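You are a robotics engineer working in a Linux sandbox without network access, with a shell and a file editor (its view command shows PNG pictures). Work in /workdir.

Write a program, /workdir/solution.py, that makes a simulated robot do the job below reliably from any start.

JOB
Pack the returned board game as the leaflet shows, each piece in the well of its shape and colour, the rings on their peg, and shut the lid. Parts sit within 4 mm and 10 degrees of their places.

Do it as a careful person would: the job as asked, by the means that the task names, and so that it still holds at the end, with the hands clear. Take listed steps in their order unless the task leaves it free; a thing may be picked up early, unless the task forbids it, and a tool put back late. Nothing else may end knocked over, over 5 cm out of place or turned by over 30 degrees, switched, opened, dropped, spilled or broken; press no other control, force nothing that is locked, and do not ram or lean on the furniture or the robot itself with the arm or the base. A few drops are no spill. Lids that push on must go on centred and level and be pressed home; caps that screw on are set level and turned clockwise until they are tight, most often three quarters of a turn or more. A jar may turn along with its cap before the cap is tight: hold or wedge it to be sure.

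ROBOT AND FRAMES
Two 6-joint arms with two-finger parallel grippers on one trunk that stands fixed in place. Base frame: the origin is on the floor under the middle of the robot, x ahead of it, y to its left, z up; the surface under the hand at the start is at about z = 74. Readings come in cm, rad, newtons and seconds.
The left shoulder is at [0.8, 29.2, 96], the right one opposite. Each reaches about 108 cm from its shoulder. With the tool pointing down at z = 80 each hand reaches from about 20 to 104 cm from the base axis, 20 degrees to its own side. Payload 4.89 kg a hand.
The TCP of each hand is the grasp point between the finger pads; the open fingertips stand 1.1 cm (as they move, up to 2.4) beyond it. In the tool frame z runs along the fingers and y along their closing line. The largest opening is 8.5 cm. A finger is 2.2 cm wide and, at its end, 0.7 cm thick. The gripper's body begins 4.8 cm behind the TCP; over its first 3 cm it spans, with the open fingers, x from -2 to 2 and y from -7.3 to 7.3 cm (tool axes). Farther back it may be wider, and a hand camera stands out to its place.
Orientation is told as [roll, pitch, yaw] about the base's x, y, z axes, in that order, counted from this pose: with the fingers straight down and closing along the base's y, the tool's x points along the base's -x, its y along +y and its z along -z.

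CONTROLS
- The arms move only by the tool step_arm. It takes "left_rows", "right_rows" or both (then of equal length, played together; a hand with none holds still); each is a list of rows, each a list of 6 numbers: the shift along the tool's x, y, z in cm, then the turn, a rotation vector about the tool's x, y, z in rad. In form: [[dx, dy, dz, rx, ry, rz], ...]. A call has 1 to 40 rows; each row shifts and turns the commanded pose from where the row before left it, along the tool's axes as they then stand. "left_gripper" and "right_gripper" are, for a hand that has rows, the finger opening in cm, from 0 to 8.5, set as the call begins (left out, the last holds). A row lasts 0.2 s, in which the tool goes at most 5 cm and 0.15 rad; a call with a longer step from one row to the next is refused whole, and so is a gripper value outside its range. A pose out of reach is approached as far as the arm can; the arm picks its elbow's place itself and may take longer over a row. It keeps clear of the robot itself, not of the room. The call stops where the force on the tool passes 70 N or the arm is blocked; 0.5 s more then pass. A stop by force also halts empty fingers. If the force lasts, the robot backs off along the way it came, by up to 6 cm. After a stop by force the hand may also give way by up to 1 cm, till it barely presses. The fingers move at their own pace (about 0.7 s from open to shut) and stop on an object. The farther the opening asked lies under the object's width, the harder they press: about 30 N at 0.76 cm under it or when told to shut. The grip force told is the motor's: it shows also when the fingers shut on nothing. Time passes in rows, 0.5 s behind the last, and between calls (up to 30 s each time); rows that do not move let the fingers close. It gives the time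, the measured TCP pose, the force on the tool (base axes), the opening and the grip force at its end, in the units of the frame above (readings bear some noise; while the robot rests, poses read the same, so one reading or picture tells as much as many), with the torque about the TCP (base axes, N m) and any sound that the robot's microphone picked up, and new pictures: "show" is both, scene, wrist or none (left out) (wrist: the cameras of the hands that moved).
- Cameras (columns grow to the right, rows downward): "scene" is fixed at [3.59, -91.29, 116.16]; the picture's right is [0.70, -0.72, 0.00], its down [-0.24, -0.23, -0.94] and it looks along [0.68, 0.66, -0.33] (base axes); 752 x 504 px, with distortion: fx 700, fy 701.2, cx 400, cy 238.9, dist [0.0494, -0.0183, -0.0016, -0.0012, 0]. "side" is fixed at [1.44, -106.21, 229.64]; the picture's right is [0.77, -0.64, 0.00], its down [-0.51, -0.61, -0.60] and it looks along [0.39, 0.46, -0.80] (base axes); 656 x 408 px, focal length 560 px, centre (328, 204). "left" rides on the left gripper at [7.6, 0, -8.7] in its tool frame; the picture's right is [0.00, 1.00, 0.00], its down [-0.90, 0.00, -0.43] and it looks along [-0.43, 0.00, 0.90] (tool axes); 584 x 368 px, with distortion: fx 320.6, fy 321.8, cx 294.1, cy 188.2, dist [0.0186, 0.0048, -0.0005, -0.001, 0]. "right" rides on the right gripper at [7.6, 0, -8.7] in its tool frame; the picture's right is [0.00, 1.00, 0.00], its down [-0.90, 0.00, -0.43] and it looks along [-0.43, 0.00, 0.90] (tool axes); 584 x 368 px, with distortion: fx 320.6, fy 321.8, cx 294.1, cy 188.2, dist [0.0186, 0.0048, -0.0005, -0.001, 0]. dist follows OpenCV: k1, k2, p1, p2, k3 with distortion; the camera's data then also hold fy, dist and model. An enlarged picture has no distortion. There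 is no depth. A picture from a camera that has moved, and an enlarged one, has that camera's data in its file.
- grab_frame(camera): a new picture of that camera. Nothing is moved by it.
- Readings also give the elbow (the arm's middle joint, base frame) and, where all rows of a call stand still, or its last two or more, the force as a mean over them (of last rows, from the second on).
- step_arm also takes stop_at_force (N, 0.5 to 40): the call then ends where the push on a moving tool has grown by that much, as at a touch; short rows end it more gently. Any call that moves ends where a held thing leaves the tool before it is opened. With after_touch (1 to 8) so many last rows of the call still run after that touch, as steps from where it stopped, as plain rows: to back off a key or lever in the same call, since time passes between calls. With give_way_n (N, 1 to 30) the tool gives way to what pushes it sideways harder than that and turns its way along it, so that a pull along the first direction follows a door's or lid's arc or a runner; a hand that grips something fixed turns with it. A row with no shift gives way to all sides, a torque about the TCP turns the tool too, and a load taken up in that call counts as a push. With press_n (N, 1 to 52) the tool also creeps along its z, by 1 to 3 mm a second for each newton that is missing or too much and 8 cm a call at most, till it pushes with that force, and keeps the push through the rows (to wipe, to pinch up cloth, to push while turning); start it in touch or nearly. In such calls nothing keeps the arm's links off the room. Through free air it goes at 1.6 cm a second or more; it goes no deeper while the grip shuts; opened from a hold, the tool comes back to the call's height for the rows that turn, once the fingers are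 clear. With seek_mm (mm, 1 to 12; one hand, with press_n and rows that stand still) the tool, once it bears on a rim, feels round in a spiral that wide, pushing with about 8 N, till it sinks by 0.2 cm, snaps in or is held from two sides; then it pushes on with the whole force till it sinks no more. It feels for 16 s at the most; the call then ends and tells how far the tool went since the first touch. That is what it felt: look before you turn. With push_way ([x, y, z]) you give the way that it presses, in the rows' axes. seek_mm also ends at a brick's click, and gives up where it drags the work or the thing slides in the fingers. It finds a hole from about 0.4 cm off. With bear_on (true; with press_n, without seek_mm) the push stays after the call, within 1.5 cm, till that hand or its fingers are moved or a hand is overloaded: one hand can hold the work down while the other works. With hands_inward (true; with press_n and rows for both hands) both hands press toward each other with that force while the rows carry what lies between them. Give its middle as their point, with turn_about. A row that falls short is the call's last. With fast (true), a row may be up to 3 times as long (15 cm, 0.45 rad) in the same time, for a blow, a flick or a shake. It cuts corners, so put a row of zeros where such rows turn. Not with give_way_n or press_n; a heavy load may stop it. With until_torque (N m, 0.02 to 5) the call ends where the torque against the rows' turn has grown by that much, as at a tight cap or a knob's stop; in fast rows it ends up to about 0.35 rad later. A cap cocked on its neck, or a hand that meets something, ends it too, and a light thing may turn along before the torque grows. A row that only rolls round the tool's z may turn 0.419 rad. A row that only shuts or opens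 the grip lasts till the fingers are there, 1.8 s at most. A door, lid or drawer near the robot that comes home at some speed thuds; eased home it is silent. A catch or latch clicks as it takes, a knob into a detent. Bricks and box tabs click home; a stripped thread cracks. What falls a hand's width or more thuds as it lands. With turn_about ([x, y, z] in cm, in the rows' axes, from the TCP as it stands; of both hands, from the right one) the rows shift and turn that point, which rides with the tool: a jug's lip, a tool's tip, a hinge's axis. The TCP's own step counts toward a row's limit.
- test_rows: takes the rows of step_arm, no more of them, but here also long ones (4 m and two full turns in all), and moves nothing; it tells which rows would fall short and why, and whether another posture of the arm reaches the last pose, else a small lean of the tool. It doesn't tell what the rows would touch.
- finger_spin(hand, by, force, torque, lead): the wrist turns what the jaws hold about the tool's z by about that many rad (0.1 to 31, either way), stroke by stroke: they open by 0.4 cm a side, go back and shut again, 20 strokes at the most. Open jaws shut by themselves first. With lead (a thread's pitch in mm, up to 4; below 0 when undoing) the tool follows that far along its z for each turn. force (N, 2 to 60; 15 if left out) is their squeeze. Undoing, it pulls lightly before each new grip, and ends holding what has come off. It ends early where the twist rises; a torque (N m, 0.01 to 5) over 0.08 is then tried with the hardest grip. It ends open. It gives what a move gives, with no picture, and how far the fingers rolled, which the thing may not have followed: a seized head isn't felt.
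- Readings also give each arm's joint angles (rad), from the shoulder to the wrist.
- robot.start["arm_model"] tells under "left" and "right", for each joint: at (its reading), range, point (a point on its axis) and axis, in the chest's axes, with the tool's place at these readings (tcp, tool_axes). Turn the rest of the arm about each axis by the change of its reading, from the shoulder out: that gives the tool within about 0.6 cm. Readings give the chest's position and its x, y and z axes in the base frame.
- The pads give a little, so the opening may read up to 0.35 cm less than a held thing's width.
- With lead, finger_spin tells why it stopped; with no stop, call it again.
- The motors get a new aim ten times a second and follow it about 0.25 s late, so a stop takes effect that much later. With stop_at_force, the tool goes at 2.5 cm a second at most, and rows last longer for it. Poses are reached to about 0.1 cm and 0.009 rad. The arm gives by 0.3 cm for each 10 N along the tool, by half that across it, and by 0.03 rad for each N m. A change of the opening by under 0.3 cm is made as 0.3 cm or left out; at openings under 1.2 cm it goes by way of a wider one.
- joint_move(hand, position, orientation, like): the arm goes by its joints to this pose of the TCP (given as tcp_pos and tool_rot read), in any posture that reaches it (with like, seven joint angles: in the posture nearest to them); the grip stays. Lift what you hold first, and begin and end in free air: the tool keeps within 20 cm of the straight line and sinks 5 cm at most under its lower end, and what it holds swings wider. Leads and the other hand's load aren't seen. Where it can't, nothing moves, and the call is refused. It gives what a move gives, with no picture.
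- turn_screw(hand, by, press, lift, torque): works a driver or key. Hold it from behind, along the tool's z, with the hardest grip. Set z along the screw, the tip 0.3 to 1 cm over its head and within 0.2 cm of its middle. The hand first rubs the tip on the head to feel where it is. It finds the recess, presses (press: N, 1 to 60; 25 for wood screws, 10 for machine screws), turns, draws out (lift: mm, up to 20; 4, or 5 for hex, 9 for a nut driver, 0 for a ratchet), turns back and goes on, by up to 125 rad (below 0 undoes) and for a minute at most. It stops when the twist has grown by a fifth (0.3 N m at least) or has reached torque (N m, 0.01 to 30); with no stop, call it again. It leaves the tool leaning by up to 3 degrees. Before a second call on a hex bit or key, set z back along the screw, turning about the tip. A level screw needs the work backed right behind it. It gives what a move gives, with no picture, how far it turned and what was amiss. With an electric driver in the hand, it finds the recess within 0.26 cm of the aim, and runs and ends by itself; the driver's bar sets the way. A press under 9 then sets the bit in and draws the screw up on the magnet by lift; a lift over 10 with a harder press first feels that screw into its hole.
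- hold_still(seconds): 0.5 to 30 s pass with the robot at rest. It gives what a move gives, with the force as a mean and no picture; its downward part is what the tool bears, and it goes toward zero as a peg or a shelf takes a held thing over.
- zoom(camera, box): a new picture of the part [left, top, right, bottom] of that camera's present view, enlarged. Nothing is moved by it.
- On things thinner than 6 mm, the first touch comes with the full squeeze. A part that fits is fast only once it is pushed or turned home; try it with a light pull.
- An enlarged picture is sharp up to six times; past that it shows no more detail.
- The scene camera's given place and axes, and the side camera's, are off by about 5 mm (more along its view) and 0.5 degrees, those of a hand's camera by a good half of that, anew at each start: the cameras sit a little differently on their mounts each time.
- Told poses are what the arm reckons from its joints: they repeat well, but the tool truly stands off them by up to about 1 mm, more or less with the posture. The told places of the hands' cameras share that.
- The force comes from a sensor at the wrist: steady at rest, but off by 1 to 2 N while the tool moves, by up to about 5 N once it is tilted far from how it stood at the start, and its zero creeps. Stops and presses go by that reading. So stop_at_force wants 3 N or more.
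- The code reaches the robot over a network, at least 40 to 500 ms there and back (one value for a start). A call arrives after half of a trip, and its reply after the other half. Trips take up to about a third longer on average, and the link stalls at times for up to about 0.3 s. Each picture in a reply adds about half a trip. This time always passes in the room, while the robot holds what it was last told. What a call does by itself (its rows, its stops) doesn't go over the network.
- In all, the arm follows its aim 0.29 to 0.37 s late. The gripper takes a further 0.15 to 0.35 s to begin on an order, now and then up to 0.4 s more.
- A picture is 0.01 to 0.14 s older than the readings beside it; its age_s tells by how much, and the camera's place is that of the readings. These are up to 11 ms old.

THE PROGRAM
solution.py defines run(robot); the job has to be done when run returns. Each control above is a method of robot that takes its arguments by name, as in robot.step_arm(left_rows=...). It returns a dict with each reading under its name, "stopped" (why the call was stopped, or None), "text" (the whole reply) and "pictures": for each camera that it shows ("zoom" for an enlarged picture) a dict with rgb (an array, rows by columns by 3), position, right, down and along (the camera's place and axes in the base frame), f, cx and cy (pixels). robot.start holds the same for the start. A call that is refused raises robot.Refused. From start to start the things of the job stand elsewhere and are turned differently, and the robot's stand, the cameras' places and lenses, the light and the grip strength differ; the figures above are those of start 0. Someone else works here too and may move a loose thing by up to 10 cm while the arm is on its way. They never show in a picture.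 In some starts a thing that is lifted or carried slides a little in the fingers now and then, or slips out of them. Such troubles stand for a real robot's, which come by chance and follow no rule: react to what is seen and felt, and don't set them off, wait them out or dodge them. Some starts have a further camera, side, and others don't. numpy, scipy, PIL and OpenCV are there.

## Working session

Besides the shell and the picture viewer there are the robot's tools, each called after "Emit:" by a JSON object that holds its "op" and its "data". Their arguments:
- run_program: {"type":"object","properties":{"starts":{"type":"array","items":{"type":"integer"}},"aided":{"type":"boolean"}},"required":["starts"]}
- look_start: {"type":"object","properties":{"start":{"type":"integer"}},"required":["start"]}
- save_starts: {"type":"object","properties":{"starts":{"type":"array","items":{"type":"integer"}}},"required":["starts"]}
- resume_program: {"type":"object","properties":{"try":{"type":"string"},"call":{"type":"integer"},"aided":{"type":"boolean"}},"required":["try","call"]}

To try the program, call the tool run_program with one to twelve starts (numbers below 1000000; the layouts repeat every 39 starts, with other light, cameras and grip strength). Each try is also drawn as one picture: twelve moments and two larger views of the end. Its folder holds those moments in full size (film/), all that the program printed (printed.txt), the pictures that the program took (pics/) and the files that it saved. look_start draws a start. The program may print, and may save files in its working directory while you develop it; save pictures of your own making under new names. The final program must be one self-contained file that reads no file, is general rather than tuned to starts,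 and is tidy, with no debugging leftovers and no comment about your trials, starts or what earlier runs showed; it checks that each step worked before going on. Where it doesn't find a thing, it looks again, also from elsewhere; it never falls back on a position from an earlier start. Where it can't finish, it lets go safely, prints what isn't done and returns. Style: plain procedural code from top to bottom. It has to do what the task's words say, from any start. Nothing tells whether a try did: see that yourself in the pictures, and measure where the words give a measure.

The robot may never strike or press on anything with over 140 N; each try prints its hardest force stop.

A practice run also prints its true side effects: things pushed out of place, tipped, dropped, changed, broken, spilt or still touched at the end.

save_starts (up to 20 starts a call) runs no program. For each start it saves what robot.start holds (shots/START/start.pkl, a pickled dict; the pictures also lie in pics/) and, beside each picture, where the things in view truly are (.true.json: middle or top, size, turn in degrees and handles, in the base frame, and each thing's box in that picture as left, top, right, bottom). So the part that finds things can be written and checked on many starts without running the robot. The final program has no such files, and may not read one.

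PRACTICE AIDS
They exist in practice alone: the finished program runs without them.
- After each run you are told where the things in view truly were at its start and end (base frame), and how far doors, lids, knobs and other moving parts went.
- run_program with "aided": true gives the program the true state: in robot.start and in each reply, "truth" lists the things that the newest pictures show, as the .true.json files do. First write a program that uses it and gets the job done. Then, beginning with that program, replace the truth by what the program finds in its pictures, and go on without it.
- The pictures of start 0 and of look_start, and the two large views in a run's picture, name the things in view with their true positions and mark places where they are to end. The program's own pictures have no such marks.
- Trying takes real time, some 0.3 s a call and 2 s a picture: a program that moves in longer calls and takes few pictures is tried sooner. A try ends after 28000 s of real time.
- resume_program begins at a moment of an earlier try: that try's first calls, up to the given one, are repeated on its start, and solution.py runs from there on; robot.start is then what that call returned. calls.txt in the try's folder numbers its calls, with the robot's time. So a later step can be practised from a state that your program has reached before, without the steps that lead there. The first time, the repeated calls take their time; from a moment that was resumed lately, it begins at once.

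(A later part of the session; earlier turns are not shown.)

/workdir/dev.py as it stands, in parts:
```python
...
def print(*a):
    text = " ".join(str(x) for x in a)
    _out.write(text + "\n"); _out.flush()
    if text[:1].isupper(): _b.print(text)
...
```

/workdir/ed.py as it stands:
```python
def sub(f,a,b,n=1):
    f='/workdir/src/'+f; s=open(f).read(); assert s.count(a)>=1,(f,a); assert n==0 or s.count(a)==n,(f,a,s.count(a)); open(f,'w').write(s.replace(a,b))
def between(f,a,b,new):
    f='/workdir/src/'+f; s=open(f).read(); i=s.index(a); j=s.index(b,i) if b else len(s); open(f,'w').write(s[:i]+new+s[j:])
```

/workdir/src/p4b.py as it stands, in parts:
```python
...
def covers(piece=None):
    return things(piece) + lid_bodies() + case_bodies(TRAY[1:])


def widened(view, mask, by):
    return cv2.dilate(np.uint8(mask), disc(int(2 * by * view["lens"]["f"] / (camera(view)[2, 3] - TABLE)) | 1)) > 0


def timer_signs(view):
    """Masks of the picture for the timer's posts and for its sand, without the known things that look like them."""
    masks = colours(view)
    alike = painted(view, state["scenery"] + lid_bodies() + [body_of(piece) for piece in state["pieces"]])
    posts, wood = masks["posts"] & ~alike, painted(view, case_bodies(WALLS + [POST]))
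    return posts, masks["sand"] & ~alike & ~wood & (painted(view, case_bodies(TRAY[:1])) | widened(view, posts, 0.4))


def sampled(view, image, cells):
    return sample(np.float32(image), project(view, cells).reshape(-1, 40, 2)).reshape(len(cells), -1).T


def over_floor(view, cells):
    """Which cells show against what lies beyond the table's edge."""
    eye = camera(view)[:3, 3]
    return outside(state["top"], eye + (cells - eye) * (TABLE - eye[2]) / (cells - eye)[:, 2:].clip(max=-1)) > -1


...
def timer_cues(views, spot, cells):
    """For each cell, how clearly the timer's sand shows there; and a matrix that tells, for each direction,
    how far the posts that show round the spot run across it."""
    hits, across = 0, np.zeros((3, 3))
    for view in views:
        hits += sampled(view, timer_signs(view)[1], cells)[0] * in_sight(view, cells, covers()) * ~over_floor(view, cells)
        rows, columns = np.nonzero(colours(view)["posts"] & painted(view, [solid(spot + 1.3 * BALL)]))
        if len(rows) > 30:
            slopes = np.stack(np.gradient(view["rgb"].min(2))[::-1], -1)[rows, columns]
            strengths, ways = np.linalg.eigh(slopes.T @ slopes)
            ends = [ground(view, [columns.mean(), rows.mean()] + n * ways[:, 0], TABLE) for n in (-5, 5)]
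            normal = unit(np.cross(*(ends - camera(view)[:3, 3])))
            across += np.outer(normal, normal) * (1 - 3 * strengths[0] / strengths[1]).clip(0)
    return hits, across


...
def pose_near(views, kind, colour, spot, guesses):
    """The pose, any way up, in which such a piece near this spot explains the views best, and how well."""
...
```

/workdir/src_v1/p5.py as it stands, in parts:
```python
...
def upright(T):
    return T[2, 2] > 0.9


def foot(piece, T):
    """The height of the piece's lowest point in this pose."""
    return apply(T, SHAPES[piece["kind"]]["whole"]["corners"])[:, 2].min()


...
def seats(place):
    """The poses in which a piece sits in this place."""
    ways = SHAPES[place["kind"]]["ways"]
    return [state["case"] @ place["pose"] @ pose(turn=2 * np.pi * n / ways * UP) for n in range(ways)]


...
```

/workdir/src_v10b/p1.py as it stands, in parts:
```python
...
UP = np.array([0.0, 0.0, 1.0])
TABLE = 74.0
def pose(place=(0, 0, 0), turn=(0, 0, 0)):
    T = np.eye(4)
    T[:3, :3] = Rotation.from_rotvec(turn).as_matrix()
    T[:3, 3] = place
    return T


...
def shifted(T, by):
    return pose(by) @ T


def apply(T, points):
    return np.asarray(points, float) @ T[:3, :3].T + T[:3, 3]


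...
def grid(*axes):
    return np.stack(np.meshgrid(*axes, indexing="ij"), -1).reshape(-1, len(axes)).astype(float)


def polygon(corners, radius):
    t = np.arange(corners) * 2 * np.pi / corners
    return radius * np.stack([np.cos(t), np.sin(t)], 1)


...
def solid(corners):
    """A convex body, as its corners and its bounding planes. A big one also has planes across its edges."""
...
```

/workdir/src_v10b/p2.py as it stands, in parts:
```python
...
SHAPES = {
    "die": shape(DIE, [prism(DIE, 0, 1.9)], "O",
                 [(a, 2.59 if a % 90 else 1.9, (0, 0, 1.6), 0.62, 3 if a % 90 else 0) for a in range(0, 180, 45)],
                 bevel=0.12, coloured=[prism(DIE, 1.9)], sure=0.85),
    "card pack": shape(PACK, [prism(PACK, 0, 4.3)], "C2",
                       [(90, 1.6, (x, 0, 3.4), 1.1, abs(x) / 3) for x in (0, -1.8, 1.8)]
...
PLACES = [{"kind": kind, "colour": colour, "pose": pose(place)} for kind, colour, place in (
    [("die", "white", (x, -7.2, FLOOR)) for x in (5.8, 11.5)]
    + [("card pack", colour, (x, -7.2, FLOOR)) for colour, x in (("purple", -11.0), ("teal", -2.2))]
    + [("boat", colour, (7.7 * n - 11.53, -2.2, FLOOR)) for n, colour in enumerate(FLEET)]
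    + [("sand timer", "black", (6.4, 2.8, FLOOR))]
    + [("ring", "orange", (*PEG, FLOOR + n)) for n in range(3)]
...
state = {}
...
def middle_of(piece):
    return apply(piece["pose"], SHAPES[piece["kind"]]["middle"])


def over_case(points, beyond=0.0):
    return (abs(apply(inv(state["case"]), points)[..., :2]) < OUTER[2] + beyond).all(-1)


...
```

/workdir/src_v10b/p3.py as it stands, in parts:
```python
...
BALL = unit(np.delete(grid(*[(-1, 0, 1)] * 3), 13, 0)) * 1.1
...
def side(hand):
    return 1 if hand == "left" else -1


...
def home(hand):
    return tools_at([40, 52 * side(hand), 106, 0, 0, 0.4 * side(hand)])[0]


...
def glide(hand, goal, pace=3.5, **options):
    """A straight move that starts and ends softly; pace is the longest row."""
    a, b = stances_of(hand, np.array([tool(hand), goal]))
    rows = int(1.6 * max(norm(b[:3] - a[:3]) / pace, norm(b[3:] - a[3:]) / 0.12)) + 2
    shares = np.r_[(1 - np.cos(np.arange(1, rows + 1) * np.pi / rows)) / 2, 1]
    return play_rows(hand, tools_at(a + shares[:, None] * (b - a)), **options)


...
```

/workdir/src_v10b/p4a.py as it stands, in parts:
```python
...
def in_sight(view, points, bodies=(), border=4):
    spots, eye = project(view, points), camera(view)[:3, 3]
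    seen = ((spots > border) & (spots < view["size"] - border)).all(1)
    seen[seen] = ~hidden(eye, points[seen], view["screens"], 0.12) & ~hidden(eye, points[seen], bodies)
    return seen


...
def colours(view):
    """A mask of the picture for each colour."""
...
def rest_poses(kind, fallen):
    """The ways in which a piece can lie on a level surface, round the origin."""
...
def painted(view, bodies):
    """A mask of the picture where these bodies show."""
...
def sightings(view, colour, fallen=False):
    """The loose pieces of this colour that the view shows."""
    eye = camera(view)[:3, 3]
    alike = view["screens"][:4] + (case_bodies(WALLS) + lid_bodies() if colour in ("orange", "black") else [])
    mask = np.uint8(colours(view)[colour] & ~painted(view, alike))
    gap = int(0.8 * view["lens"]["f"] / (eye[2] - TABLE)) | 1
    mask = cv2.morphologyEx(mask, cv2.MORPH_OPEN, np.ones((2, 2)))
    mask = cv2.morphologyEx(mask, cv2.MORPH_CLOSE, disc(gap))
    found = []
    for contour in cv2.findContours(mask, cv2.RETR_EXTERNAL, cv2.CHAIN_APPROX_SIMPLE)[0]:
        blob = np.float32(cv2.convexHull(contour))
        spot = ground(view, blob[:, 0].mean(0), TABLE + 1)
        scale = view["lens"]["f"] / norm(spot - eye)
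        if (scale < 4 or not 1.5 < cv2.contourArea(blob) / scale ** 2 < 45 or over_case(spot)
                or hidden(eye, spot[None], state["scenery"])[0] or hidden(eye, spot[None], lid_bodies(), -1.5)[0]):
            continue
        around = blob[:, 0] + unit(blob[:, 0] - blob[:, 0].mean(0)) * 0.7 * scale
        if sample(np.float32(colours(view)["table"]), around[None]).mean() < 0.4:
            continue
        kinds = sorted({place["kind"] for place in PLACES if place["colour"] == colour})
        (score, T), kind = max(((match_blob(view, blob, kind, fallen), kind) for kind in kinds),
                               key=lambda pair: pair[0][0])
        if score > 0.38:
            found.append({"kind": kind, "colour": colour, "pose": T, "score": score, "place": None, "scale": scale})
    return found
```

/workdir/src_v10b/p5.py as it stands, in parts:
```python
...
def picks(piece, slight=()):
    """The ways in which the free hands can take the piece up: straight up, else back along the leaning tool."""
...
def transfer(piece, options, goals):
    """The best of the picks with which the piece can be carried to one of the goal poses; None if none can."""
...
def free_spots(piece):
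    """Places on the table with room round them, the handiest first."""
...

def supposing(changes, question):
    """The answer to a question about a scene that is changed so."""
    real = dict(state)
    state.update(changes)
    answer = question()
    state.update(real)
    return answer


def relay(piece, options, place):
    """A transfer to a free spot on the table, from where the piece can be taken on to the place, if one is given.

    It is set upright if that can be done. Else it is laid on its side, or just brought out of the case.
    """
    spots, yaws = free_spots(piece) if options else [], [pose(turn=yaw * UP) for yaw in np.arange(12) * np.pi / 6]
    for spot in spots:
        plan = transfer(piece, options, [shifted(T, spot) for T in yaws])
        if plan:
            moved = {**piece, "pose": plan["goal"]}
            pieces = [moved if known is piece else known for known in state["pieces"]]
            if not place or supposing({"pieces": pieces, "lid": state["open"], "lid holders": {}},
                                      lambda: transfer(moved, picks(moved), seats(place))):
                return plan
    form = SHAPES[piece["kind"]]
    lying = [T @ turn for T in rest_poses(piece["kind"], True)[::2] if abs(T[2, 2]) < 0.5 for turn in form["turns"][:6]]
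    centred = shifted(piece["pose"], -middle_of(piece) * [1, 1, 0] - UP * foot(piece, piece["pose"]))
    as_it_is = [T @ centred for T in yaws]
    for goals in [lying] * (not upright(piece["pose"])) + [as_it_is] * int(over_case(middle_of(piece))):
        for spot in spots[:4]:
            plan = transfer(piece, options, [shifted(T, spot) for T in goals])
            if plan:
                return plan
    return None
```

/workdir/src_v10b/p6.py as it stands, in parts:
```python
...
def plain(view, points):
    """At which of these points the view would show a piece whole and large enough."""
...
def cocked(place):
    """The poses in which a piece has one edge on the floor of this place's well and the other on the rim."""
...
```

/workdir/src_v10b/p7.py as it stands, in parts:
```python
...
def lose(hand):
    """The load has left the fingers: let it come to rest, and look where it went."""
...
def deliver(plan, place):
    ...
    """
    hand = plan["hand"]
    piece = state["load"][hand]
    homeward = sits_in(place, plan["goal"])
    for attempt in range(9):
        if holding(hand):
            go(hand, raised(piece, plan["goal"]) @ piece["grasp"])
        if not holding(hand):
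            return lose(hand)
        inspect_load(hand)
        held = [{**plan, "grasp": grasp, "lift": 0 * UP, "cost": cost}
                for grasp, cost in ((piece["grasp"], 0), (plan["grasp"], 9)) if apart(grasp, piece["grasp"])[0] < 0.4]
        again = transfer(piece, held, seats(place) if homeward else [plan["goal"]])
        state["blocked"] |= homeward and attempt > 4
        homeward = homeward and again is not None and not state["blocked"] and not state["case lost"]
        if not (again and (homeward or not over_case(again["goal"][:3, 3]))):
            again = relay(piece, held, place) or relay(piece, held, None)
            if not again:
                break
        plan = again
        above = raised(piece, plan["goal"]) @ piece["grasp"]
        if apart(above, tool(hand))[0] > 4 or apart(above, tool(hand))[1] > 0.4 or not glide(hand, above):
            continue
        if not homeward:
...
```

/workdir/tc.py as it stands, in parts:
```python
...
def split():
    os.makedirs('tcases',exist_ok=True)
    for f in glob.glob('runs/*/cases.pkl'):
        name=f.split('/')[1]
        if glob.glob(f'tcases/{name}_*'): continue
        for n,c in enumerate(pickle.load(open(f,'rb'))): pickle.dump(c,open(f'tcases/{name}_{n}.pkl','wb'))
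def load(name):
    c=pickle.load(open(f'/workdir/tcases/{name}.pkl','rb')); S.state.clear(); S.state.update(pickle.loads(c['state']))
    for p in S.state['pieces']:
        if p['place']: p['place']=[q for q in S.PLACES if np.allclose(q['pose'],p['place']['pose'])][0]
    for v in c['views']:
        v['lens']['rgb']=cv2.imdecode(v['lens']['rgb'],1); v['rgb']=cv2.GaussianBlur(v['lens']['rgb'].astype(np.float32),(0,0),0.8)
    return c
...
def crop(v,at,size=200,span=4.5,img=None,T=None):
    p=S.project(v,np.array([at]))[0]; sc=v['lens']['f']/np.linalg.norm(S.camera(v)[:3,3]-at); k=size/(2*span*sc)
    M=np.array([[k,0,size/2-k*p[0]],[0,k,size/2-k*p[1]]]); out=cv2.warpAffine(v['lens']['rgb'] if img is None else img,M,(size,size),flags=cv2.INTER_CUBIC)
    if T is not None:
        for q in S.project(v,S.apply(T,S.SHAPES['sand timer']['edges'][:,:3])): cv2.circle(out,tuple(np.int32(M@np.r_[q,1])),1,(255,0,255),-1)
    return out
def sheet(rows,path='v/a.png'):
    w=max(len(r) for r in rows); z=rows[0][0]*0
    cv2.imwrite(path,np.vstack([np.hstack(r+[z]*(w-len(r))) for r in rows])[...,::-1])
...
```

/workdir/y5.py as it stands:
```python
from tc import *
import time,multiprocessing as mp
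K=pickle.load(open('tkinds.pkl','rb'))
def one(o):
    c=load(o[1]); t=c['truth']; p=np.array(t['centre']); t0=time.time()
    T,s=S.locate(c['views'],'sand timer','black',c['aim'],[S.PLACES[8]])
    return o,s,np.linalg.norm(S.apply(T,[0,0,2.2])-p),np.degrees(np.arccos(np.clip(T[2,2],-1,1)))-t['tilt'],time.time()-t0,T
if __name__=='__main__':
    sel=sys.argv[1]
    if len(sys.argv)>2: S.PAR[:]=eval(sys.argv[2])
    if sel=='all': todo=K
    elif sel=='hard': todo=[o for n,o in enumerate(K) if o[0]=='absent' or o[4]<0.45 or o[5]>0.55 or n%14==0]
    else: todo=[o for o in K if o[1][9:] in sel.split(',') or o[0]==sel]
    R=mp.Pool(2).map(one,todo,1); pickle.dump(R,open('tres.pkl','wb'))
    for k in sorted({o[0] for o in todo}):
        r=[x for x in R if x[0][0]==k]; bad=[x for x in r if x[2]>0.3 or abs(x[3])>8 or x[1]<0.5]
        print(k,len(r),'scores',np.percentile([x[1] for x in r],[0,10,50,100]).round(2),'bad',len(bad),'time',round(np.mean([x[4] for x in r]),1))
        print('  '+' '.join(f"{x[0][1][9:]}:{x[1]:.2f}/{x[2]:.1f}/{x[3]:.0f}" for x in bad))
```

```bash
cd /workdir; export OMP_NUM_THREADS=1; (time python3 y5.py all) > o1.txt 2>&1 & sleep 5; cd /workdir; cat src/p8b.py src/p8.py
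```

```text
# ---------------------------------------------------------------- making room

WALL_PINCHES = [(np.eye(3)[axis], 0.55, (x, y, 2.4), 0.6, 0) for axis, x, y in
                [(0, end * 16.33, y) for end in (-1, 1) for y in (-6, 0, 6)] + [(1, x, -10.83) for x in (-10, 0, 10)]]


def effort(place):
    """The cost of the easiest way to set a piece into this place in its turn; infinite if there is none."""
    before = itertools.takewhile(lambda earlier: earlier is not place, PLACES)
    seated = [{**earlier, "pose": state["case"] @ earlier["pose"]} for earlier in before]
    T = state["case"] @ place["pose"]
    holds, widths, costs = map(np.array, zip(*grasps(T, SHAPES[place["kind"]]["pinches"])))
    return min((costs + stroke_costs(hand, T @ holds, (widths + SNUG).round(1), UP * (CARRY - T[2, 3]),
                                     supposing({"pieces": seated}, lambda: obstacles(hand)))).min() for hand in HANDS)


def draw_case(place):
    """Where no hand can reach this place, draw the case a little nearer by its wall, and turn it a little."""
    def efforts(T, places):
        return supposing({"case": T}, lambda: sum(min(effort(place), 30) for place in places))

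    start = state["case"]
    if efforts(start, [place]) < 8:
        return False
    goals = [shifted(state["first case"] @ pose(turn=yaw * UP), (*shift, 0))
             for yaw in np.linspace(-0.38, 0.38, 5) for shift in polygon(12, 4.0)[4:9]]
    goals = [T for T in goals if efforts(T, [place]) < 8]
    if not goals:
        return False
    goal = min(goals, key=lambda T: efforts(T, [place for place in PLACES if not filled(place)]))
    way = [shifted(start @ pose(turn=share * turn_of(inv(start) @ goal)), share * (goal - start)[:3, 3])
           for share in (1 - np.cos(np.linspace(0, np.pi, 30))) / 2]
    swept = solid(np.vstack([apply(T, prism(rectangle(33.2, 27) + [0, 2.4], -9, 9)) for T in way[::7]]))
    print("   draw", (goal - start)[:2, 3].round(1), turn_of(inv(start) @ goal).round(2))  # DEV
    for piece in loose():
        if outside(swept, body_of(piece)["corners"]).min() < 1.5:
            barred = state["unseen"] | (outside(swept, state["cells"]) < 7)
            plan = supposing({"unseen": barred}, lambda: relay(piece, picks(piece), None))
            if plan and take(piece, plan):
                deliver(plan, places_for(piece)[0])
    holds, _, costs = map(np.array, zip(*grasps(start, WALL_PINCHES)))
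    costs = {hand: costs + sum(stroke_costs(hand, T @ holds, np.full(len(holds), 2.2), 6 * UP,
                                            supposing({"case": T}, lambda: obstacles(hand)))
                               for T in (start, goal)) for hand in HANDS}
    hand = min(HANDS, key=lambda hand: costs[hand].min())
    hold = holds[costs[hand].argmin()]
    print("   hold", hand, hold[:3, 3].round(1), round(costs[hand].min(), 1))  # DEV
    if costs[hand].min() == np.inf or not go(hand, shifted(start @ hold, 6 * UP), 2.2):
        return False
    if feel(hand, start @ hold, 0.4):
        set_fingers(hand, 0)
        play_rows(hand, [T @ hold for T in way], stop_at_force=20)
        move_case(min(way, key=lambda T: apart(T @ hold, tool(hand))[0]))
        set_fingers(hand, 2.2)
    glide(hand, shifted(tool(hand), 6 * UP), 2)
    seek_case()
    return True


def dig_out(place):
    """Bring a piece that no sound grip suits to a free spot on the table by a slight one."""
    for piece in loose(place):
        plan = relay(piece, picks(piece, slight_grasps(piece)), None)
        if plan:
            print("   dig", round(plan["width"], 2), round(plan["goal"][2, 2], 1))  # DEV
            if take(piece, plan):
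                deliver(plan, places_for(piece)[0])
            return True
    return False


def in_the_way(piece, pick):
    """The other pieces that bar this pick, the highest first."""
    tools = np.array([shifted(piece["pose"], share * pick["lift"]) @ pick["grasp"] for share in (0, 0.1, 0.33, 0.66)])
    return sorted((known for known in state["pieces"] if 0 < norm(middle_of(known) - middle_of(piece)) < 14
                   and clearance(pick["hand"], tools, pick["opening"], [body_of(known)]).min() < 0.1),
                  key=lambda known: -middle_of(known)[2])


def set_aside(place):
    """Put the neighbours on the table that keep the fingers from a piece for this place, and dig it out."""
    for piece in loose(place):
        options = supposing({"pieces": [piece]}, lambda: picks(piece, slight_grasps(piece)))
        options = [(pick["cost"], in_the_way(piece, pick)) for pick in sorted(options, key=lambda p: p["cost"])[:200]]
        _, neighbours = min((pair for pair in options if pair[1]), default=(0, []),
                            key=lambda pair: pair[0] + 3 * len(pair[1]))
        print("   aside", len(options), [(known["colour"], known["kind"]) for known in neighbours])  # DEV
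        for neighbour in neighbours:
            plan = relay(neighbour, picks(neighbour), None)
            if plan and take(neighbour, plan):
                deliver(plan, places_for(neighbour)[0])
        if neighbours:
            examine_again(piece)
            dig_out(place)
            return True
    return False


def shoves(piece):
    """Short level moves after which the piece could be gripped, the most promising first."""
    inside = over_case(middle_of(piece))
    found, slight = [], slight_grasps(piece) if inside else ()
    for way in prism(polygon(12, 1), 0) @ state["case"][:3, :3].T:
        moves = np.arange(0.5, 3.1 if inside else 6.1, 0.5)[:, None] * way
        moves = moves[obstructed(piece, moves).cumsum() == 0]
        if len(moves) > 1 and outside(state["top"], middle_of(piece) + moves[-1]) < -3:
            moved = {**piece, "pose": shifted(piece["pose"], moves[-1])}
            pieces = [moved] + [known for known in loose() if known is not piece]
            merit = sum(min(supposing({"pieces": pieces, "lid": lid}, lambda: len(picks(moved, slight))), 100) ** 0.3
                        for lid in ([state["lid"]] if inside else [state["lid"], AJAR]))
            if merit or inside:
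                found.append((merit + state["dice"].random(), moves[-1]))
    return [move for _, move in sorted(found, key=lambda entry: -entry[0])]


def touches(piece, move):
    """The best way to make this move with the shut fingertips: its cost, hand and tool pose, and if from on top."""
    skin, T = SHAPES[piece["kind"]]["skin"], piece["pose"]
    points, normals = apply(T, skin[:, :3]), skin[:, 3:] @ T[:3, :3].T
    aside, height = abs((points - middle_of(piece)) @ np.cross(unit(move), UP)), points[:, 2] - foot(piece, T)
    on_top, behind = normals[:, 2] > 0.85, (normals @ unit(move) < -0.6) & (normals[:, 2] > -0.1)
    chosen = state["dice"].permutation(np.flatnonzero((on_top | behind) & (aside < 1.3) & (height < 3)))[:30]
    leans = np.vstack([[0, 0], polygon(8, 0.45), polygon(16, 0.85)])
    turned = tools_at([[0, 0, 0, *lean, yaw] for lean in leans for yaw in np.arange(12) * np.pi / 6])
    ends = prism(rectangle(2.2, 1.4), tip(0)) @ turned[:, :3, :3].transpose(0, 2, 1)
    tools = np.tile(turned, (len(chosen), 1, 1, 1))
    for n, poses in zip(chosen, tools):
        shares = np.exp(-8 * ends @ normals[n])[..., None]
        poses[:, :3, 3] = points[n] + 0.25 * normals[n] - (shares * ends).sum(1) / shares.sum(1)
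    tools, chosen, best = tools.reshape(-1, 4, 4), np.repeat(chosen, len(turned)), (np.inf, None, None, None)
    for hand in free_hands() if len(chosen) else ():
        costs = (3 * on_top + 2 * aside + 0.6 * height)[chosen] + 3 * (1 + tools[:, 2, 2])
        for share in (0, 0.5, 1):
            live = costs < np.inf
            costs[live] += stroke_costs(hand, pose(share * move) @ tools[live], np.zeros(live.sum()), 6 * UP,
                                        obstacles(hand, piece if share else None)) / 2
        n = costs.argmin()
        best = min(best, (costs[n], hand, tools[n], on_top[chosen[n]]), key=lambda entry: entry[0])
    return best


def nudge(place):
    """Push or draw a piece that can't be gripped where it lies to a spot where it can."""
    for piece in loose(place):
        for move in shoves(piece)[:5]:
            _, hand, T, on_top = touches(piece, move)
            if hand and go(hand, shifted(T, 6 * UP), 0):
                free = feel(hand, shifted(T, 1.5 * UP), 0.5) and feel(hand, shifted(T, -0.9 * on_top * UP), 0.15, 4)
                T = tool(hand)
                push = {"stop_at_force": 6} if free else {"press_n": 4, "push_way": (-T[2, :3]).tolist()}
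                play_rows(hand, [shifted(T, share * move) for share in np.linspace(0.07, 1.05, 15)], **push)
                print("   nudge", hand, on_top, free, (move @ state["case"][:3, :3]).round(1), ((tool(hand) - T)[:3, 3] @ state["case"][:3, :3]).round(1), str(state["reading"]["stopped"])[:40])  # DEV
                glide(hand, shifted(tool(hand), 6 * UP), 2)
                examine_again(piece)
                return True
    return False


# ---------------------------------------------------------------- the lid

CAGE, AJAR = 7.0, 0.2


def cage(hold, angle, depth=2.0):
    """The tool pose with an end of the lid loosely between the fingers, which reach so deep past its farther edge.

    A hold is the end, the distance from the hinge, the tool's lean and its swing, and the way round of the fingers.
    """
    end, along, lean, swing, flip = hold
    lid = lid_pose(angle)
    z = (state["case"] @ pose(turn=swing * UP))[:3, 0] * -end * np.sin(lean) - UP * np.cos(lean)
    inward = unit(z - lid[:3, 1] * (z @ lid[:3, 1]))
    y = -end * np.cross(inward, lid[:3, 1])
    sine, cosine = -inward @ lid[:3, 2], y @ lid[:3, 2]
    tips = apply(lid, (end * OUTER[2, 0], -along, LID_TOP * (sine < 0))) + depth * inward
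    tips += y * np.copysign(LID_TOP + depth * abs(sine), sine) / cosine / 2
    return frame(flip * y, z, tips - tip(CAGE) * z)


def lid_holds():
    """The hands and holds that can lead the open lid down till it is ajar, the best first."""
    holds = grid((-1, 1), (19.5, 16, 12), (0.96, 0.8), (0, -0.35, 0.35, -0.7, 0.7), (-1, 1))
    found = []
    for hand in HANDS:
        gaps = clearance(hand, np.array([cage(hold, state["open"], -3) for hold in holds]), CAGE, obstacles(hand))
        plays, yaws = [], []
        for angle in np.linspace(state["open"], AJAR, 10):
            tools = np.array([cage(hold, angle) for hold in holds])
            gaps = np.minimum(gaps, supposing({"lid": angle}, lambda: clearance(hand, tools, CAGE, obstacles(hand))))
            plays.append(links(hand, tools)[1])
            yaws.append(stances_of(hand, tools)[:, 5])
        costs = -0.3 * holds[:, 1] - 5 * holds[:, 2] + 2 * abs(holds[:, 3]) - 0.5 * np.min(plays, 0).clip(max=6)
        good = (gaps > 0.15) & (abs(np.diff(yaws, axis=0)).max(0) < 1)
        found += [(cost, hand, hold) for cost, hold in zip(costs[good], holds[good])]
    return [(hand, hold) for _, hand, hold in sorted(found, key=lambda entry: entry[0])]


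def swing_lid(hand, hold, start, end):
    shares = (1 - np.cos(np.linspace(0, np.pi, 39))) / 2
    return play_rows(hand, [cage(hold, start + (end - start) * share) for share in shares[1:]], stop_at_force=18)


def seen_ajar(view):
    """Whether the view shows wood where the sides of the lid stand when it is ajar."""
    T = lid_pose(AJAR - 0.04)
    sides = apply(T, np.vstack([line_of(LID[:4, :2], level, 1)[:, :3] for level in (0.8, 1.7, 2.6)]))
    sides = sides[in_sight(view, sides) & ~hidden(camera(view)[:3, 3], sides, [placed(LID_BODIES[0], T)], -0.05)]
    print("   ajar", len(sides), sample(np.float32(colours(view)["wood"]), project(view, sides)[None]).mean())  # DEV
    return len(sides) > 0 and sample(np.float32(colours(view)["wood"]), project(view, sides)[None]).mean() > 0.7


def lower_lid(hand, hold):
    """Take the open lid between the fingers and lead it down till it is ajar. Tells whether it is seen to be so."""
    if not go(hand, cage(hold, state["lid"], -3), CAGE):
        return False
    if not feel(hand, cage(hold, state["lid"]), 0.5, 8):
        let_go_of_lid(hand)
        return False
    if swing_lid(hand, hold, state["lid"], AJAR) and seen_ajar(picture(hand)):
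        state["lid"], state["lid holders"] = AJAR, {hand: tool(hand)}
        return True
    raise_lid(hand, hold)
    return False


def raise_lid(hand, hold):
    """Lead the lid back till it rests open, and let go of it."""
    now = min(np.arange(AJAR, state["open"], 0.01), key=lambda angle: apart(cage(hold, angle), tool(hand))[0])
    state["lid holders"] = {hand: tool(hand)}
    go(other(hand), home(other(hand)))
    swing_lid(hand, hold, now, state["open"])
    let_go_of_lid(hand)


def let_go_of_lid(hand):
    """Draw the fingers off the open lid, and see where it and the case stand."""
    glide(hand, tool(hand) @ pose(-6 * UP))
    state["lid"], state["lid holders"] = state["open"], {}
    views = close_views(apply(state["case"], (0, 5, 2)), apply(lid_pose(state["open"]), LID), 1)
    for view in views:
        follow_case(view)
    angle, support = measure_lid(views, state["open"] - np.array([0, 0.1, 0.2]))
    print("   raised", round(np.degrees(angle), 1), round(np.degrees(state["open"]), 1), round(support, 2))  # DEV
    if support > 0.5 and not state["case lost"]:
        state["lid"] = angle


def barred_pieces():
    return [piece for piece in loose() if not picks(piece)]


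def clear_behind(place):
    """One hand holds the lid low, while the other brings out what the open lid hides or bars."""
    behind = state["cells"][state["unseen"] & (norm(state["cells"] - apply(state["case"], (0, 19, 1)), axis=1) < 24)
                            & (apply(inv(state["case"]), state["cells"])[:, 1] > 14)]
    stuck = barred_pieces()
    if any(over_case(middle_of(piece)) for piece in loose(place)):
        return False
    best = 0, None, None
    for hand, hold in {(hand, *hold[[0, 3, 4]]): (hand, hold) for hand, hold in lid_holds()[::-1]}.values():
        scene = {"lid": AJAR, "lid holders": {hand: cage(hold, AJAR)}}
        merit = sum(supposing(scene, lambda: min(len(picks(piece)), 30) ** 0.3)
                    * (5 if piece["kind"] == place["kind"] else 1) for piece in stuck)
        if not loose(place) and len(behind):
            merit += 5 * supposing(scene, lambda: min(len(vantages(behind.mean(0), behind)), 30) ** 0.3)
        best = max(best, (merit * (1 + hold[1] / 200), hand, hold), key=lambda entry: entry[0])
    _, hand, hold = best
    print("   behind", len(stuck), len(behind), best)  # DEV
    if not hand or not lower_lid(hand, hold):
        return False
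    view = view_from(vantages(behind.mean(0), behind)) if len(behind) else None
    if view:
        notice(view)
    for _ in range(10):
        search(place)
        stuck = supposing({"lid": state["open"], "lid holders": {}}, barred_pieces)
        plans = ((piece, wanted, relay(piece, picks(piece), wanted))
                 for piece in stuck for wanted in places_for(piece)[:1])
        piece, wanted, plan = next((entry for entry in plans if entry[2]), (None, None, None))
        if not plan:
            break
        if take(piece, plan):
            deliver(plan, wanted)
    raise_lid(hand, hold)
    return True


def ease_home(hand, hold):
    """Bring the lower fingertip down to the wall's edge and draw it slowly out, so that the lid sinks softly."""
    end, along, _, _, flip = hold
    T = cage(hold, AJAR)
    ends = apply(inv(T) @ lid_pose(0), [(end * OUTER[2, 0], -along + aside, 0) for aside in (-5, 5)])
    edge = np.array([ends[0] + (ends[1] - ends[0]) * (x - ends[0, 0]) / (ends[1] - ends[0])[0] for x in (-1.1, 1.1)])
    _, y, z = edge[edge[:, 2].argmin()] + [0, flip * CAGE / 2, -tip(CAGE)]
    for shift, step in (((0, 0, z), 0.2), ((0, y + 0.2 * flip, z), 0.1), ((0, y - 0.5 * flip, z - 0.5), 0.03)):
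        if not feel(hand, T @ pose(shift), step, 12):
            break
    glide(hand, tool(hand) @ pose(-4 * UP))


def lid_is_shut():
    """Touch the lid near its front edge, and tell by the height whether it is shut."""
    tools = tools_at([[*apply(state["case"], (x, y, WALL + LID_TOP + tip(0) + 2)), 0, 0, yaw]
                      for y in (-8, -2) for x in (0, -11, 11) for yaw in (0, np.pi / 2)])
    choices = [(hand, T) for hand in HANDS for T in tools[clearance(hand, tools, 0, obstacles(hand)) > 1]]
    for hand, T in sorted(choices, key=lambda choice: apart(tool(choice[0]), home(choice[0]))[0] < 2)[:3]:
        if go(hand, shifted(T, 3 * UP), 0):
            feel(hand, shifted(T, -2.6 * UP), 0.2, 4)
            gap = tool(hand)[2, 3] - (T[2, 3] - 2)
            print("   gap", gap)  # DEV
            glide(hand, shifted(T, 6 * UP))
            return abs(gap) < 0.4
    return False


def shut_lid():
    for attempt in range(4):
        if state["case lost"]:
            seek_case()
        holds = lid_holds()
        if not holds:
            break
        hand, hold = holds[4 * attempt % len(holds)]
        print("   lid", hand, hold)  # DEV
        if lower_lid(hand, hold):
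            state["lid"], state["lid holders"] = 0.0, {}
            ease_home(hand, hold)
            return lid_is_shut()
        print("LID failed", state["reading"]["stopped"])  # DEV
    return False
```

```bash
cd /workdir; cat > z3.py <<'E'
from ed import *
between('p5.py','def relay(piece, options, place):',None,'''def leads_on(piece, plan, goals):
    """Whether the piece, once set down by this plan, could be carried on to one of the goals."""
    moved = {**piece, "pose": plan["goal"]}
    pieces = [moved if known is piece else known for known in state["pieces"]]
    return bool(supposing({"pieces": pieces, "lid": state["open"], "lid holders": {}},
                          lambda: transfer(moved, picks(moved), goals)))


def relay(piece, options, place):
    """A transfer to a free spot on the table, from where the piece can be taken on to the place, if one is given.

    It is set upright if that can be done. Else it is laid on its side, best so that it can be set upright next,
    or just brought out of the case.
    """
    spots, yaws = free_spots(piece) if options else [], [pose(turn=yaw * UP) for yaw in np.arange(12) * np.pi / 6]
    for spot in spots:
        plan = transfer(piece, options, [shifted(T, spot) for T in yaws])
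        if plan and (not place or leads_on(piece, plan, seats(place))):
            return plan
    lying = [T @ turn for T in rest_poses(piece["kind"], True)[::2] for turn in SHAPES[piece["kind"]]["turns"][:6]
             if abs(T[2, 2]) < 0.5 and not upright(piece["pose"])]
    for spot, way in itertools.product(spots[:6], -polygon(4, 1)):
        plan = transfer(piece, options, [shifted(T, spot) for T in lying if T[:2, 2] @ way > 0.7])
        if plan and leads_on(piece, plan, [shifted(T, spot) for T in yaws]):
            return plan
    centred = shifted(piece["pose"], -middle_of(piece) * [1, 1, 0] - UP * foot(piece, piece["pose"]))
    as_it_is = [T @ centred for T in yaws if over_case(middle_of(piece))]
    for goals, spot in itertools.product((lying, as_it_is), spots[:4]):
        plan = transfer(piece, options, [shifted(T, spot) for T in goals])
        if plan:
            return plan
    return None


''')
sub('p5.py','''def supposing(changes''','''def seen_free(spot):
    return not over_case(spot) and not state["unseen"][norm(state["cells"] - spot, axis=1).argmin()]


def supposing(changes''')
sub('p7.py','''(homeward or not over_case(again["goal"][:3, 3]))''','''(homeward or seen_free(again["goal"][:3, 3]))''')
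sub('p7.py','''                return lose(hand)
            print("   relayed"''','''                return lose(hand)
            if foot(piece, piece["pose"]) > TABLE + 0.9 and attempt < 6:
                print("   occupied", piece["pose"][:3, 3].round(1))  # DEV
                state["unseen"] |= norm(state["cells"] - plan["goal"][:3, 3], axis=1) < 7
                glide(hand, above, 2)
                continue
            print("   relayed"''')
sub('p4a.py','''    mask = np.uint8(colours(view)[colour] & ~painted(view, alike))
''','''    mask = colours(view)[colour] | colours(view)["posts"] & (fallen and colour == "black")
    mask = np.uint8(mask & ~painted(view, alike))
''')
E
python3 z3.py; cat > y7.py <<'E'
from tc import *
K=pickle.load(open('tkinds.pkl','rb')); seen=set()
for o in K:
    if not o[0].startswith('table') or o[2]!=3: continue
    run=o[1].rsplit('_',1)[0]
    if run in seen and o[4]>0.45: continue
    seen.add(run); c=load(o[1]); p=np.array(c['truth']['centre']); txt=[]
    for v in c['views']:
        F=S.sightings(v,'black',True); txt.append(('*' if S.plain(v,p[None])[0] else '')+str([(round(float(f['score']),2),round(float(np.linalg.norm(S.middle_of(f)-p)),1),int(S.upright(f['pose']))) for f in F]))
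    print(o[1][9:],*txt)
E
export OMP_NUM_THREADS=1; time python3 y7.py; cat o1.txt
```

```text
1_4 *[(0.59, 0.1, 0)] *[(0.58, 0.2, 0)] *[]
1_8 *[(0.55, 0.1, 0)] *[(0.53, 0.2, 0)] *[(0.41, 0.1, 0)]
1_16 *[(0.43, 0.0, 0)] *[(0.56, 0.1, 0)] *[]
1_32 *[(0.56, 0.1, 0)] *[(0.52, 0.2, 0)] *[(0.41, 0.0, 0)]
108_16 *[(0.41, 0.1, 0)] *[(0.41, 0.1, 0)] *[(0.49, 0.1, 0)]
2_4 *[(0.38, 0.2, 0)] *[(0.52, 1.0, 1)] *[(0.46, 0.1, 0), (0.4, 23.1, 0)]
3_10 *[(0.51, 0.1, 0)] *[] *[(0.49, 0.1, 0)]
4_0 *[(0.55, 0.1, 1)] *[] *[(0.61, 0.1, 1)]
5_4 *[(0.52, 0.0, 0)] *[] *[(0.5, 0.0, 0)]
6_4 *[(0.58, 0.1, 0)] *[(0.44, 1.0, 1)] *[(0.46, 0.1, 0)]
6_7 [] *[] []
6_9 [] *[] *[]
7_6 *[(0.46, 0.1, 0)] *[(0.42, 0.1, 0)] *[(0.44, 0.2, 0)]
7_10 *[(0.6, 0.1, 0)] *[] *[(0.51, 1.0, 1)]
8_4 *[(0.49, 0.1, 0)] *[(0.45, 0.1, 0)] *[(0.48, 0.1, 0)]
9_10 *[(0.5, 0.1, 0)] *[(0.5, 0.1, 0)] *[(0.49, 0.1, 0)]
9_13 *[(0.42, 0.1, 0)] *[] *[(0.41, 0.1, 0)]
real	0m20.176s
user	0m12.825s
sys	0m0.112s
```

```bash
cd /workdir; cat > y8.py <<'E'
from tc import *
import time
for n in sys.argv[1:]:
    c=load('039_start'+n); start,_=pickle.load(open('runs/039_start%s/log.pkl'%n.split('_')[0],'rb'))
    class R: pass
    S.state['robot']=R(); S.state['robot'].start=start; S.state['reading']=start
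    for h in S.HANDS:
        S.state['reading'][h+'_tcp_pos']=S.home(h)[:3,3]; S.state['reading'][h+'_tool_rot']=[0,0,0.4*S.side(h)]
    p={'kind':'sand timer','colour':'black','pose':c['T'],'place':None,'score':1,'scale':99}; S.state['pieces'].append(p); S.state['tries']=0
    for step in range(4):
        t=time.time(); o=S.picks(p); plan=S.transfer(p,o,S.seats(S.PLACES[8]))
        if plan: print(n,'seat',round(time.time()-t,1)); break
        plan=S.relay(p,o,S.PLACES[8])
        print(n,p['pose'][:2,3].round(),p['pose'][:3,2].round(1),len(o),'->',plan and (plan['goal'][:2,3].round(),plan['goal'][:3,2].round(1),plan['hand']),round(time.time()-t,1),[s[:2].tolist() for s in S.free_spots(p)[:6]] if step==0 else '')
        if not plan: break
        p['pose']=plan['goal']
E
export OMP_NUM_THREADS=1; time python3 y8.py 1_23 1_25 1_27 1_5 1_1 6_3 9_9
```

```text
1_23 [76. -7.] [-0.7  0.7 -0.1] 32 -> (array([ 76., -31.]), array([-0.9,  0.5,  0. ]), 'right') 5.1 [[64.0, 22.0], [96.0, 0.0], [74.0, -30.0], [94.0, -10.0], [78.0, 18.0], [70.0, 30.0]]
1_23 seat 1.0
1_25 [95. -2.] [0.5 0.9 0. ] 36 -> (array([ 76., -31.]), array([-0.9,  0.5,  0. ]), 'right') 4.8 [[64.0, 22.0], [96.0, -14.0], [78.0, 18.0], [74.0, -30.0], [70.0, 30.0], [94.0, -22.0]]
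1_25 seat 0.7
1_27 [ 95. -16.] [ 0.5  0.9 -0. ] 126 -> (array([ 76., -29.]), array([-0.9, -0.5,  0. ]), 'right') 2.1 [[96.0, 0.0], [64.0, 22.0], [74.0, -30.0], [104.0, 0.0], [78.0, 18.0], [70.0, 30.0]]
1_27 seat 0.5
1_5 [94.  1.] [ 0.9 -0.4  0. ] 32 -> (array([ 98., -15.]), array([-0.9,  0.5,  0. ]), 'right') 1.2 [[64.0, 22.0], [78.0, 18.0], [70.0, 30.0], [96.0, -14.0], [74.0, -30.0], [76.0, 34.0]]
1_5 seat 0.2
1_1 [80. -6.] [ 0.2 -1.  -0. ] 39 -> (array([ 74., -30.]), array([0., 0., 1.]), 'right') 1.2 [[64.0, 22.0], [96.0, 0.0], [74.0, -30.0], [94.0, -10.0], [78.0, 18.0], [70.0, 30.0]]
1_1 seat 0.7
6_3 [78.  1.] [ 0.9  0.3 -0.2] 99 -> (array([ 72., -19.]), array([-0.9,  0.5,  0. ]), 'right') 2.3 [[70.0, -18.0], [78.0, -18.0], [74.0, -24.0], [86.0, -18.0], [82.0, -24.0], [72.0, -32.0]]
6_3 seat 1.1
9_9 [71. -4.] [ 0.9 -0.3  0.1] 0 -> None 0.3 [[60.0, 16.0], [76.0, 12.0], [58.0, -22.0], [66.0, 22.0], [64.0, 10.0], [58.0, -14.0]]
real	0m23.707s
user	0m14.684s
sys	0m0.145s
```

```bash
cd /workdir; for i in $(seq 56); do grep -q real o1.txt && break; sleep 10; done; cat o1.txt
```

```text
(no output)
```

```bash
cd /workdir; ps aux | grep y5 | head -3; for i in $(seq 56); do grep -q real o1.txt && break; sleep 10; done; cat o1.txt
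```

```text
absent 12 scores [0.18 0.27 0.31 0.44] bad 12 time 13.5
  2_7:0.44/0.2/0 2_9:0.40/0.5/1 6_6:0.27/22.8/-17 6_8:0.31/23.4/-21 7_11:0.34/40.2/-31 7_12:0.33/41.9/-16 7_13:0.32/39.6/-42 7_14:0.31/41.8/-24 9_11:0.37/31.6/-50 9_12:0.28/28.8/-24 9_14:0.18/31.1/-90 9_15:0.31/29.1/-28
case_lying 98 scores [0.61 0.66 0.73 0.8 ] bad 3 time 8.6
  5_6:0.61/0.3/5 9_0:0.64/0.4/9 9_2:0.67/0.3/-9
case_up 43 scores [0.44 0.54 0.63 0.76] bad 4 time 17.4
  108_12:0.58/0.6/0 108_20:0.53/0.4/8 7_0:0.44/0.1/0 8_6:0.48/0.1/0
table_lying 79 scores [0.35 0.68 0.74 0.84] bad 2 time 4.2
  6_7:0.39/21.8/-20 6_9:0.35/21.9/-25
table_up 2 scores [0.71 0.72 0.77 0.82] bad 0 time 3.4
  

real	17m38.117s
user	32m1.253s
sys	1m39.037s
```

```bash
cd /workdir; cat > y9.py <<'E'
from tc import *
R={x[0][1][9:]:x for x in pickle.load(open('tres.pkl','rb'))}; rows=[]
np.set_printoptions(precision=2,suppress=True,linewidth=200)
for n in sys.argv[1:]:
    x=R[n]; c=load(x[0][1]); T=x[5]; at=np.array(c['truth']['centre']); V=c['views'][:4]
    def sig(v): p,s=S.timer_signs(v); return np.uint8(np.dstack([s,S.colours(v)['posts'],S.colours(v)['sand']])*255)
    rows.append([im for v in V for im in (crop(v,at,180,T=T),crop(v,at,180,img=sig(v)))])
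    G=[S.state['case']@S.PLACES[8]['pose']]+S.cocked(S.PLACES[8])
    T2,s=S.pose_near(c['views'],'sand timer','black',at,G); I=np.linalg.inv(S.state['case'])
    cells=at+S.grid(np.arange(40)*0.0,[0],[-1.1]); h,a=S.timer_cues(c['views'],at,cells)
    print(n,'true',S.apply(I,at).round(1),c['truth']['tilt'],'got',S.apply(I@T,[0,0,2.2]).round(1),round(s,2),'hits',h[0].round(1),'across',np.trace(a).round(2),a[2,2].round(3))
    for f in sorted(S.state['fits'],key=lambda f:-f[1]-f[2]-f[4]+0.8*(not f[3]))[:4]: print('    ',S.apply(I@f[0],[0,0,2.2]).round(1),np.array(f[1:],float))
sheet(rows)
E
OMP_NUM_THREADS=1 python3 y9.py 108_12 108_20 7_0 8_6 108_4
```

```text
108_12 true [7.  3.1 3.6] 0 got [6.8 2.5 3.6] 0.51 hits 0.0 across 0.13 0.001
     [7.  3.  3.6] [0.42 0.49 1.   0.1 ]
     [7.1 3.  3.6] [0.43 0.47 1.   0.1 ]
     [7.1 3.  3.6] [0.43 0.47 1.   0.1 ]
     [7.  3.  3.5] [0.46 0.5  1.   0.  ]
108_20 true [6.4 2.6 2.8] 0 got [6.2 2.4 3.1] 0.52 hits 0.0 across 0.0 0.0
     [6.1 2.4 3. ] [0.46 0.58 1.   0.  ]
     [6.1 2.4 3. ] [0.5  0.51 1.   0.  ]
     [6.2 2.3 3.1] [0.5  0.51 1.   0.  ]
     [6.2 2.3 3.1] [0.5  0.47 1.   0.  ]
7_0 true [6.2 2.9 2.8] 0 got [6.3 2.8 2.8] 0.44 hits 0.0 across 0.76 0.031
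     [6.3 2.8 2.8] [0.14 0.65 1.   0.1 ]
     [6.4 2.8 2.8] [0.12 0.63 1.   0.  ]
     [6.3 3.2 2.8] [0.26 0.36 1.   0.1 ]
     [6.4 2.5 2.9] [0.36 0.36 1.   0.  ]
8_6 true [6.5 2.9 2.8] 0 got [6.5 2.8 2.8] 0.47 hits 0.4 across 0.59 0.034
     [6.5 2.8 2.8] [0.15 0.68 1.   0.1 ]
     [6.5 2.8 2.7] [0.14 0.71 1.   0.  ]
     [6.5 3.  2.8] [0.29 0.57 1.   0.  ]
     [6.3 2.8 2.8] [0.2  0.55 1.   0.1 ]
108_4 true [2.6 1.2 3.6] 0 got [2.6 1.2 3.6] 0.62 hits 1.0 across 0.0 0.0
     [2.6 1.2 3.6] [0.49 0.65 1.   0.1 ]
     [2.6 1.2 3.5] [0.55 0.68 1.   0.  ]
     [2.6 1.2 3.6] [0.49 0.61 1.   0.1 ]
     [2.6 1.2 3.5] [0.54 0.66 1.   0.  ]
```

View /workdir/v/a.png

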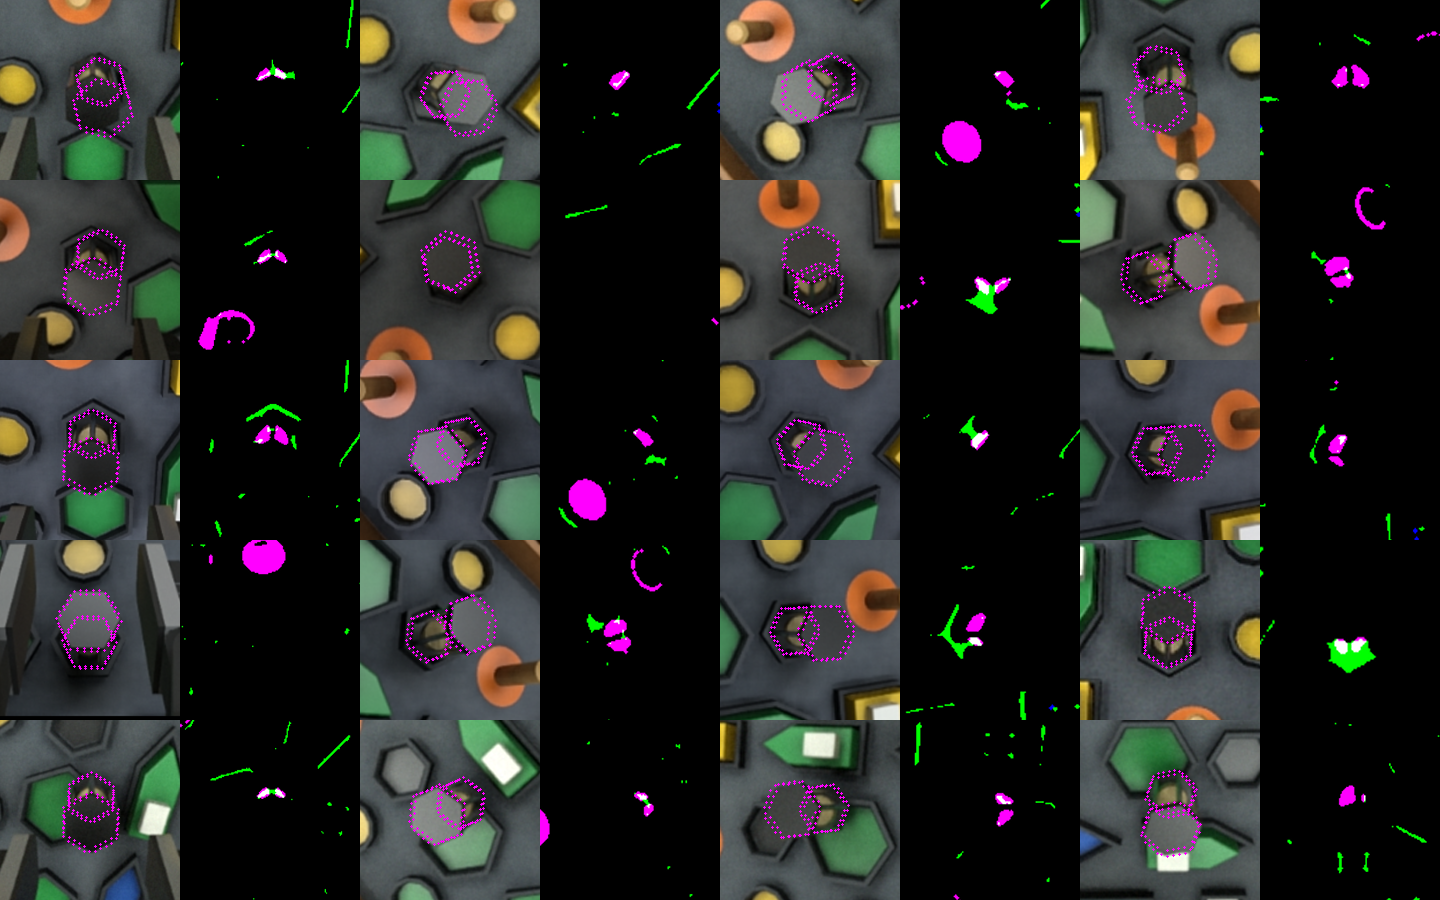

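```bash
cd /workdir; cat > z4.py <<'E'
from ed import *
sub('p4b.py','''        hits += sampled(view, timer_signs(view)[1], cells)[0] * in_sight(view, cells, covers()) * ~over_floor(view, cells)
        rows, columns = np.nonzero(colours(view)["posts"] & painted(view, [solid(spot + 1.3 * BALL)]))
        if len(rows) > 30:
''','''        sand = sampled(view, widened(view, timer_signs(view)[1], 0.3), cells)[0]
        hits += sand * in_sight(view, cells, covers()) * ~over_floor(view, cells)
        window = painted(view, [solid(spot + 1.3 * BALL)])
        rows, columns = np.nonzero(colours(view)["posts"] & window)
        if len(rows) > 0.3 * window.sum() + 10:
''')
E
python3 z4.py; export OMP_NUM_THREADS=1; time python3 y5.py case_up
```

```text
case_up 43 scores [0.57 0.61 0.67 0.76] bad 2 time 13.5
  108_19:0.58/0.8/0 108_20:0.57/0.4/6
real	4m58.110s
user	8m51.288s
sys	0m33.414s
```

```bash
cd /workdir; OMP_NUM_THREADS=1 python3 y9.py 108_19 108_20 108_12 108_18 108_21
```

```text
108_19 true [6.6 2.7 2.8] 0 got [6.6 2.8 3.6] 0.57 hits 4.4 across 0.0 0.0
     [6.5 2.8 2.8] [0.5  0.54 1.   0.1 ]
     [6.6 2.9 3. ] [0.56 0.59 1.   0.  ]
     [6.6 2.8 2.8] [0.51 0.51 1.   0.1 ]
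     [6.6 2.7 3.6] [0.59 0.43 1.   0.1 ]
108_20 true [6.4 2.6 2.8] 0 got [6.2 2.4 3. ] 0.57 hits 2.5 across 0.0 0.0
     [6.2 2.4 3. ] [0.55 0.58 1.   0.  ]
     [6.1 2.4 3. ] [0.53 0.55 1.   0.  ]
     [6.2 2.4 3.6] [0.54 0.43 1.   0.1 ]
     [6.4 2.8 2.8] [0.47 0.49 1.   0.1 ]
108_12 true [7.  3.1 3.6] 0 got [6.8 3.1 3.6] 0.63 hits 2.0 across 0.0 0.0
     [7.  3.1 3.6] [0.64 0.53 1.   0.1 ]
     [7.1 3.  3.6] [0.63 0.47 1.   0.1 ]
     [7.  3.  3.6] [0.63 0.46 1.   0.1 ]
     [7.  3.1 3.5] [0.66 0.51 1.   0.  ]
108_18 true [6.6 2.8 2.8] 0 got [6.6 2.9 2.8] 0.58 hits 3.0 across 0.0 0.0
     [6.6 2.9 2.8] [0.48 0.58 1.   0.1 ]
     [6.6 2.9 2.8] [0.48 0.57 1.   0.1 ]
     [6.6 2.9 2.9] [0.47 0.62 1.   0.  ]
     [6.6 2.9 3.6] [0.51 0.48 1.   0.1 ]
108_21 true [6.4 2.6 2.8] 0 got [6.3 2.6 2.8] 0.63 hits 4.5 across 0.0 0.0
     [6.3 2.6 2.8] [0.51 0.64 1.   0.1 ]
     [6.3 2.7 2.8] [0.51 0.63 1.   0.1 ]
     [6.3 2.6 3.6] [0.63 0.5  1.   0.1 ]
     [6.3 2.6 3. ] [0.5  0.65 1.   0.  ]
```

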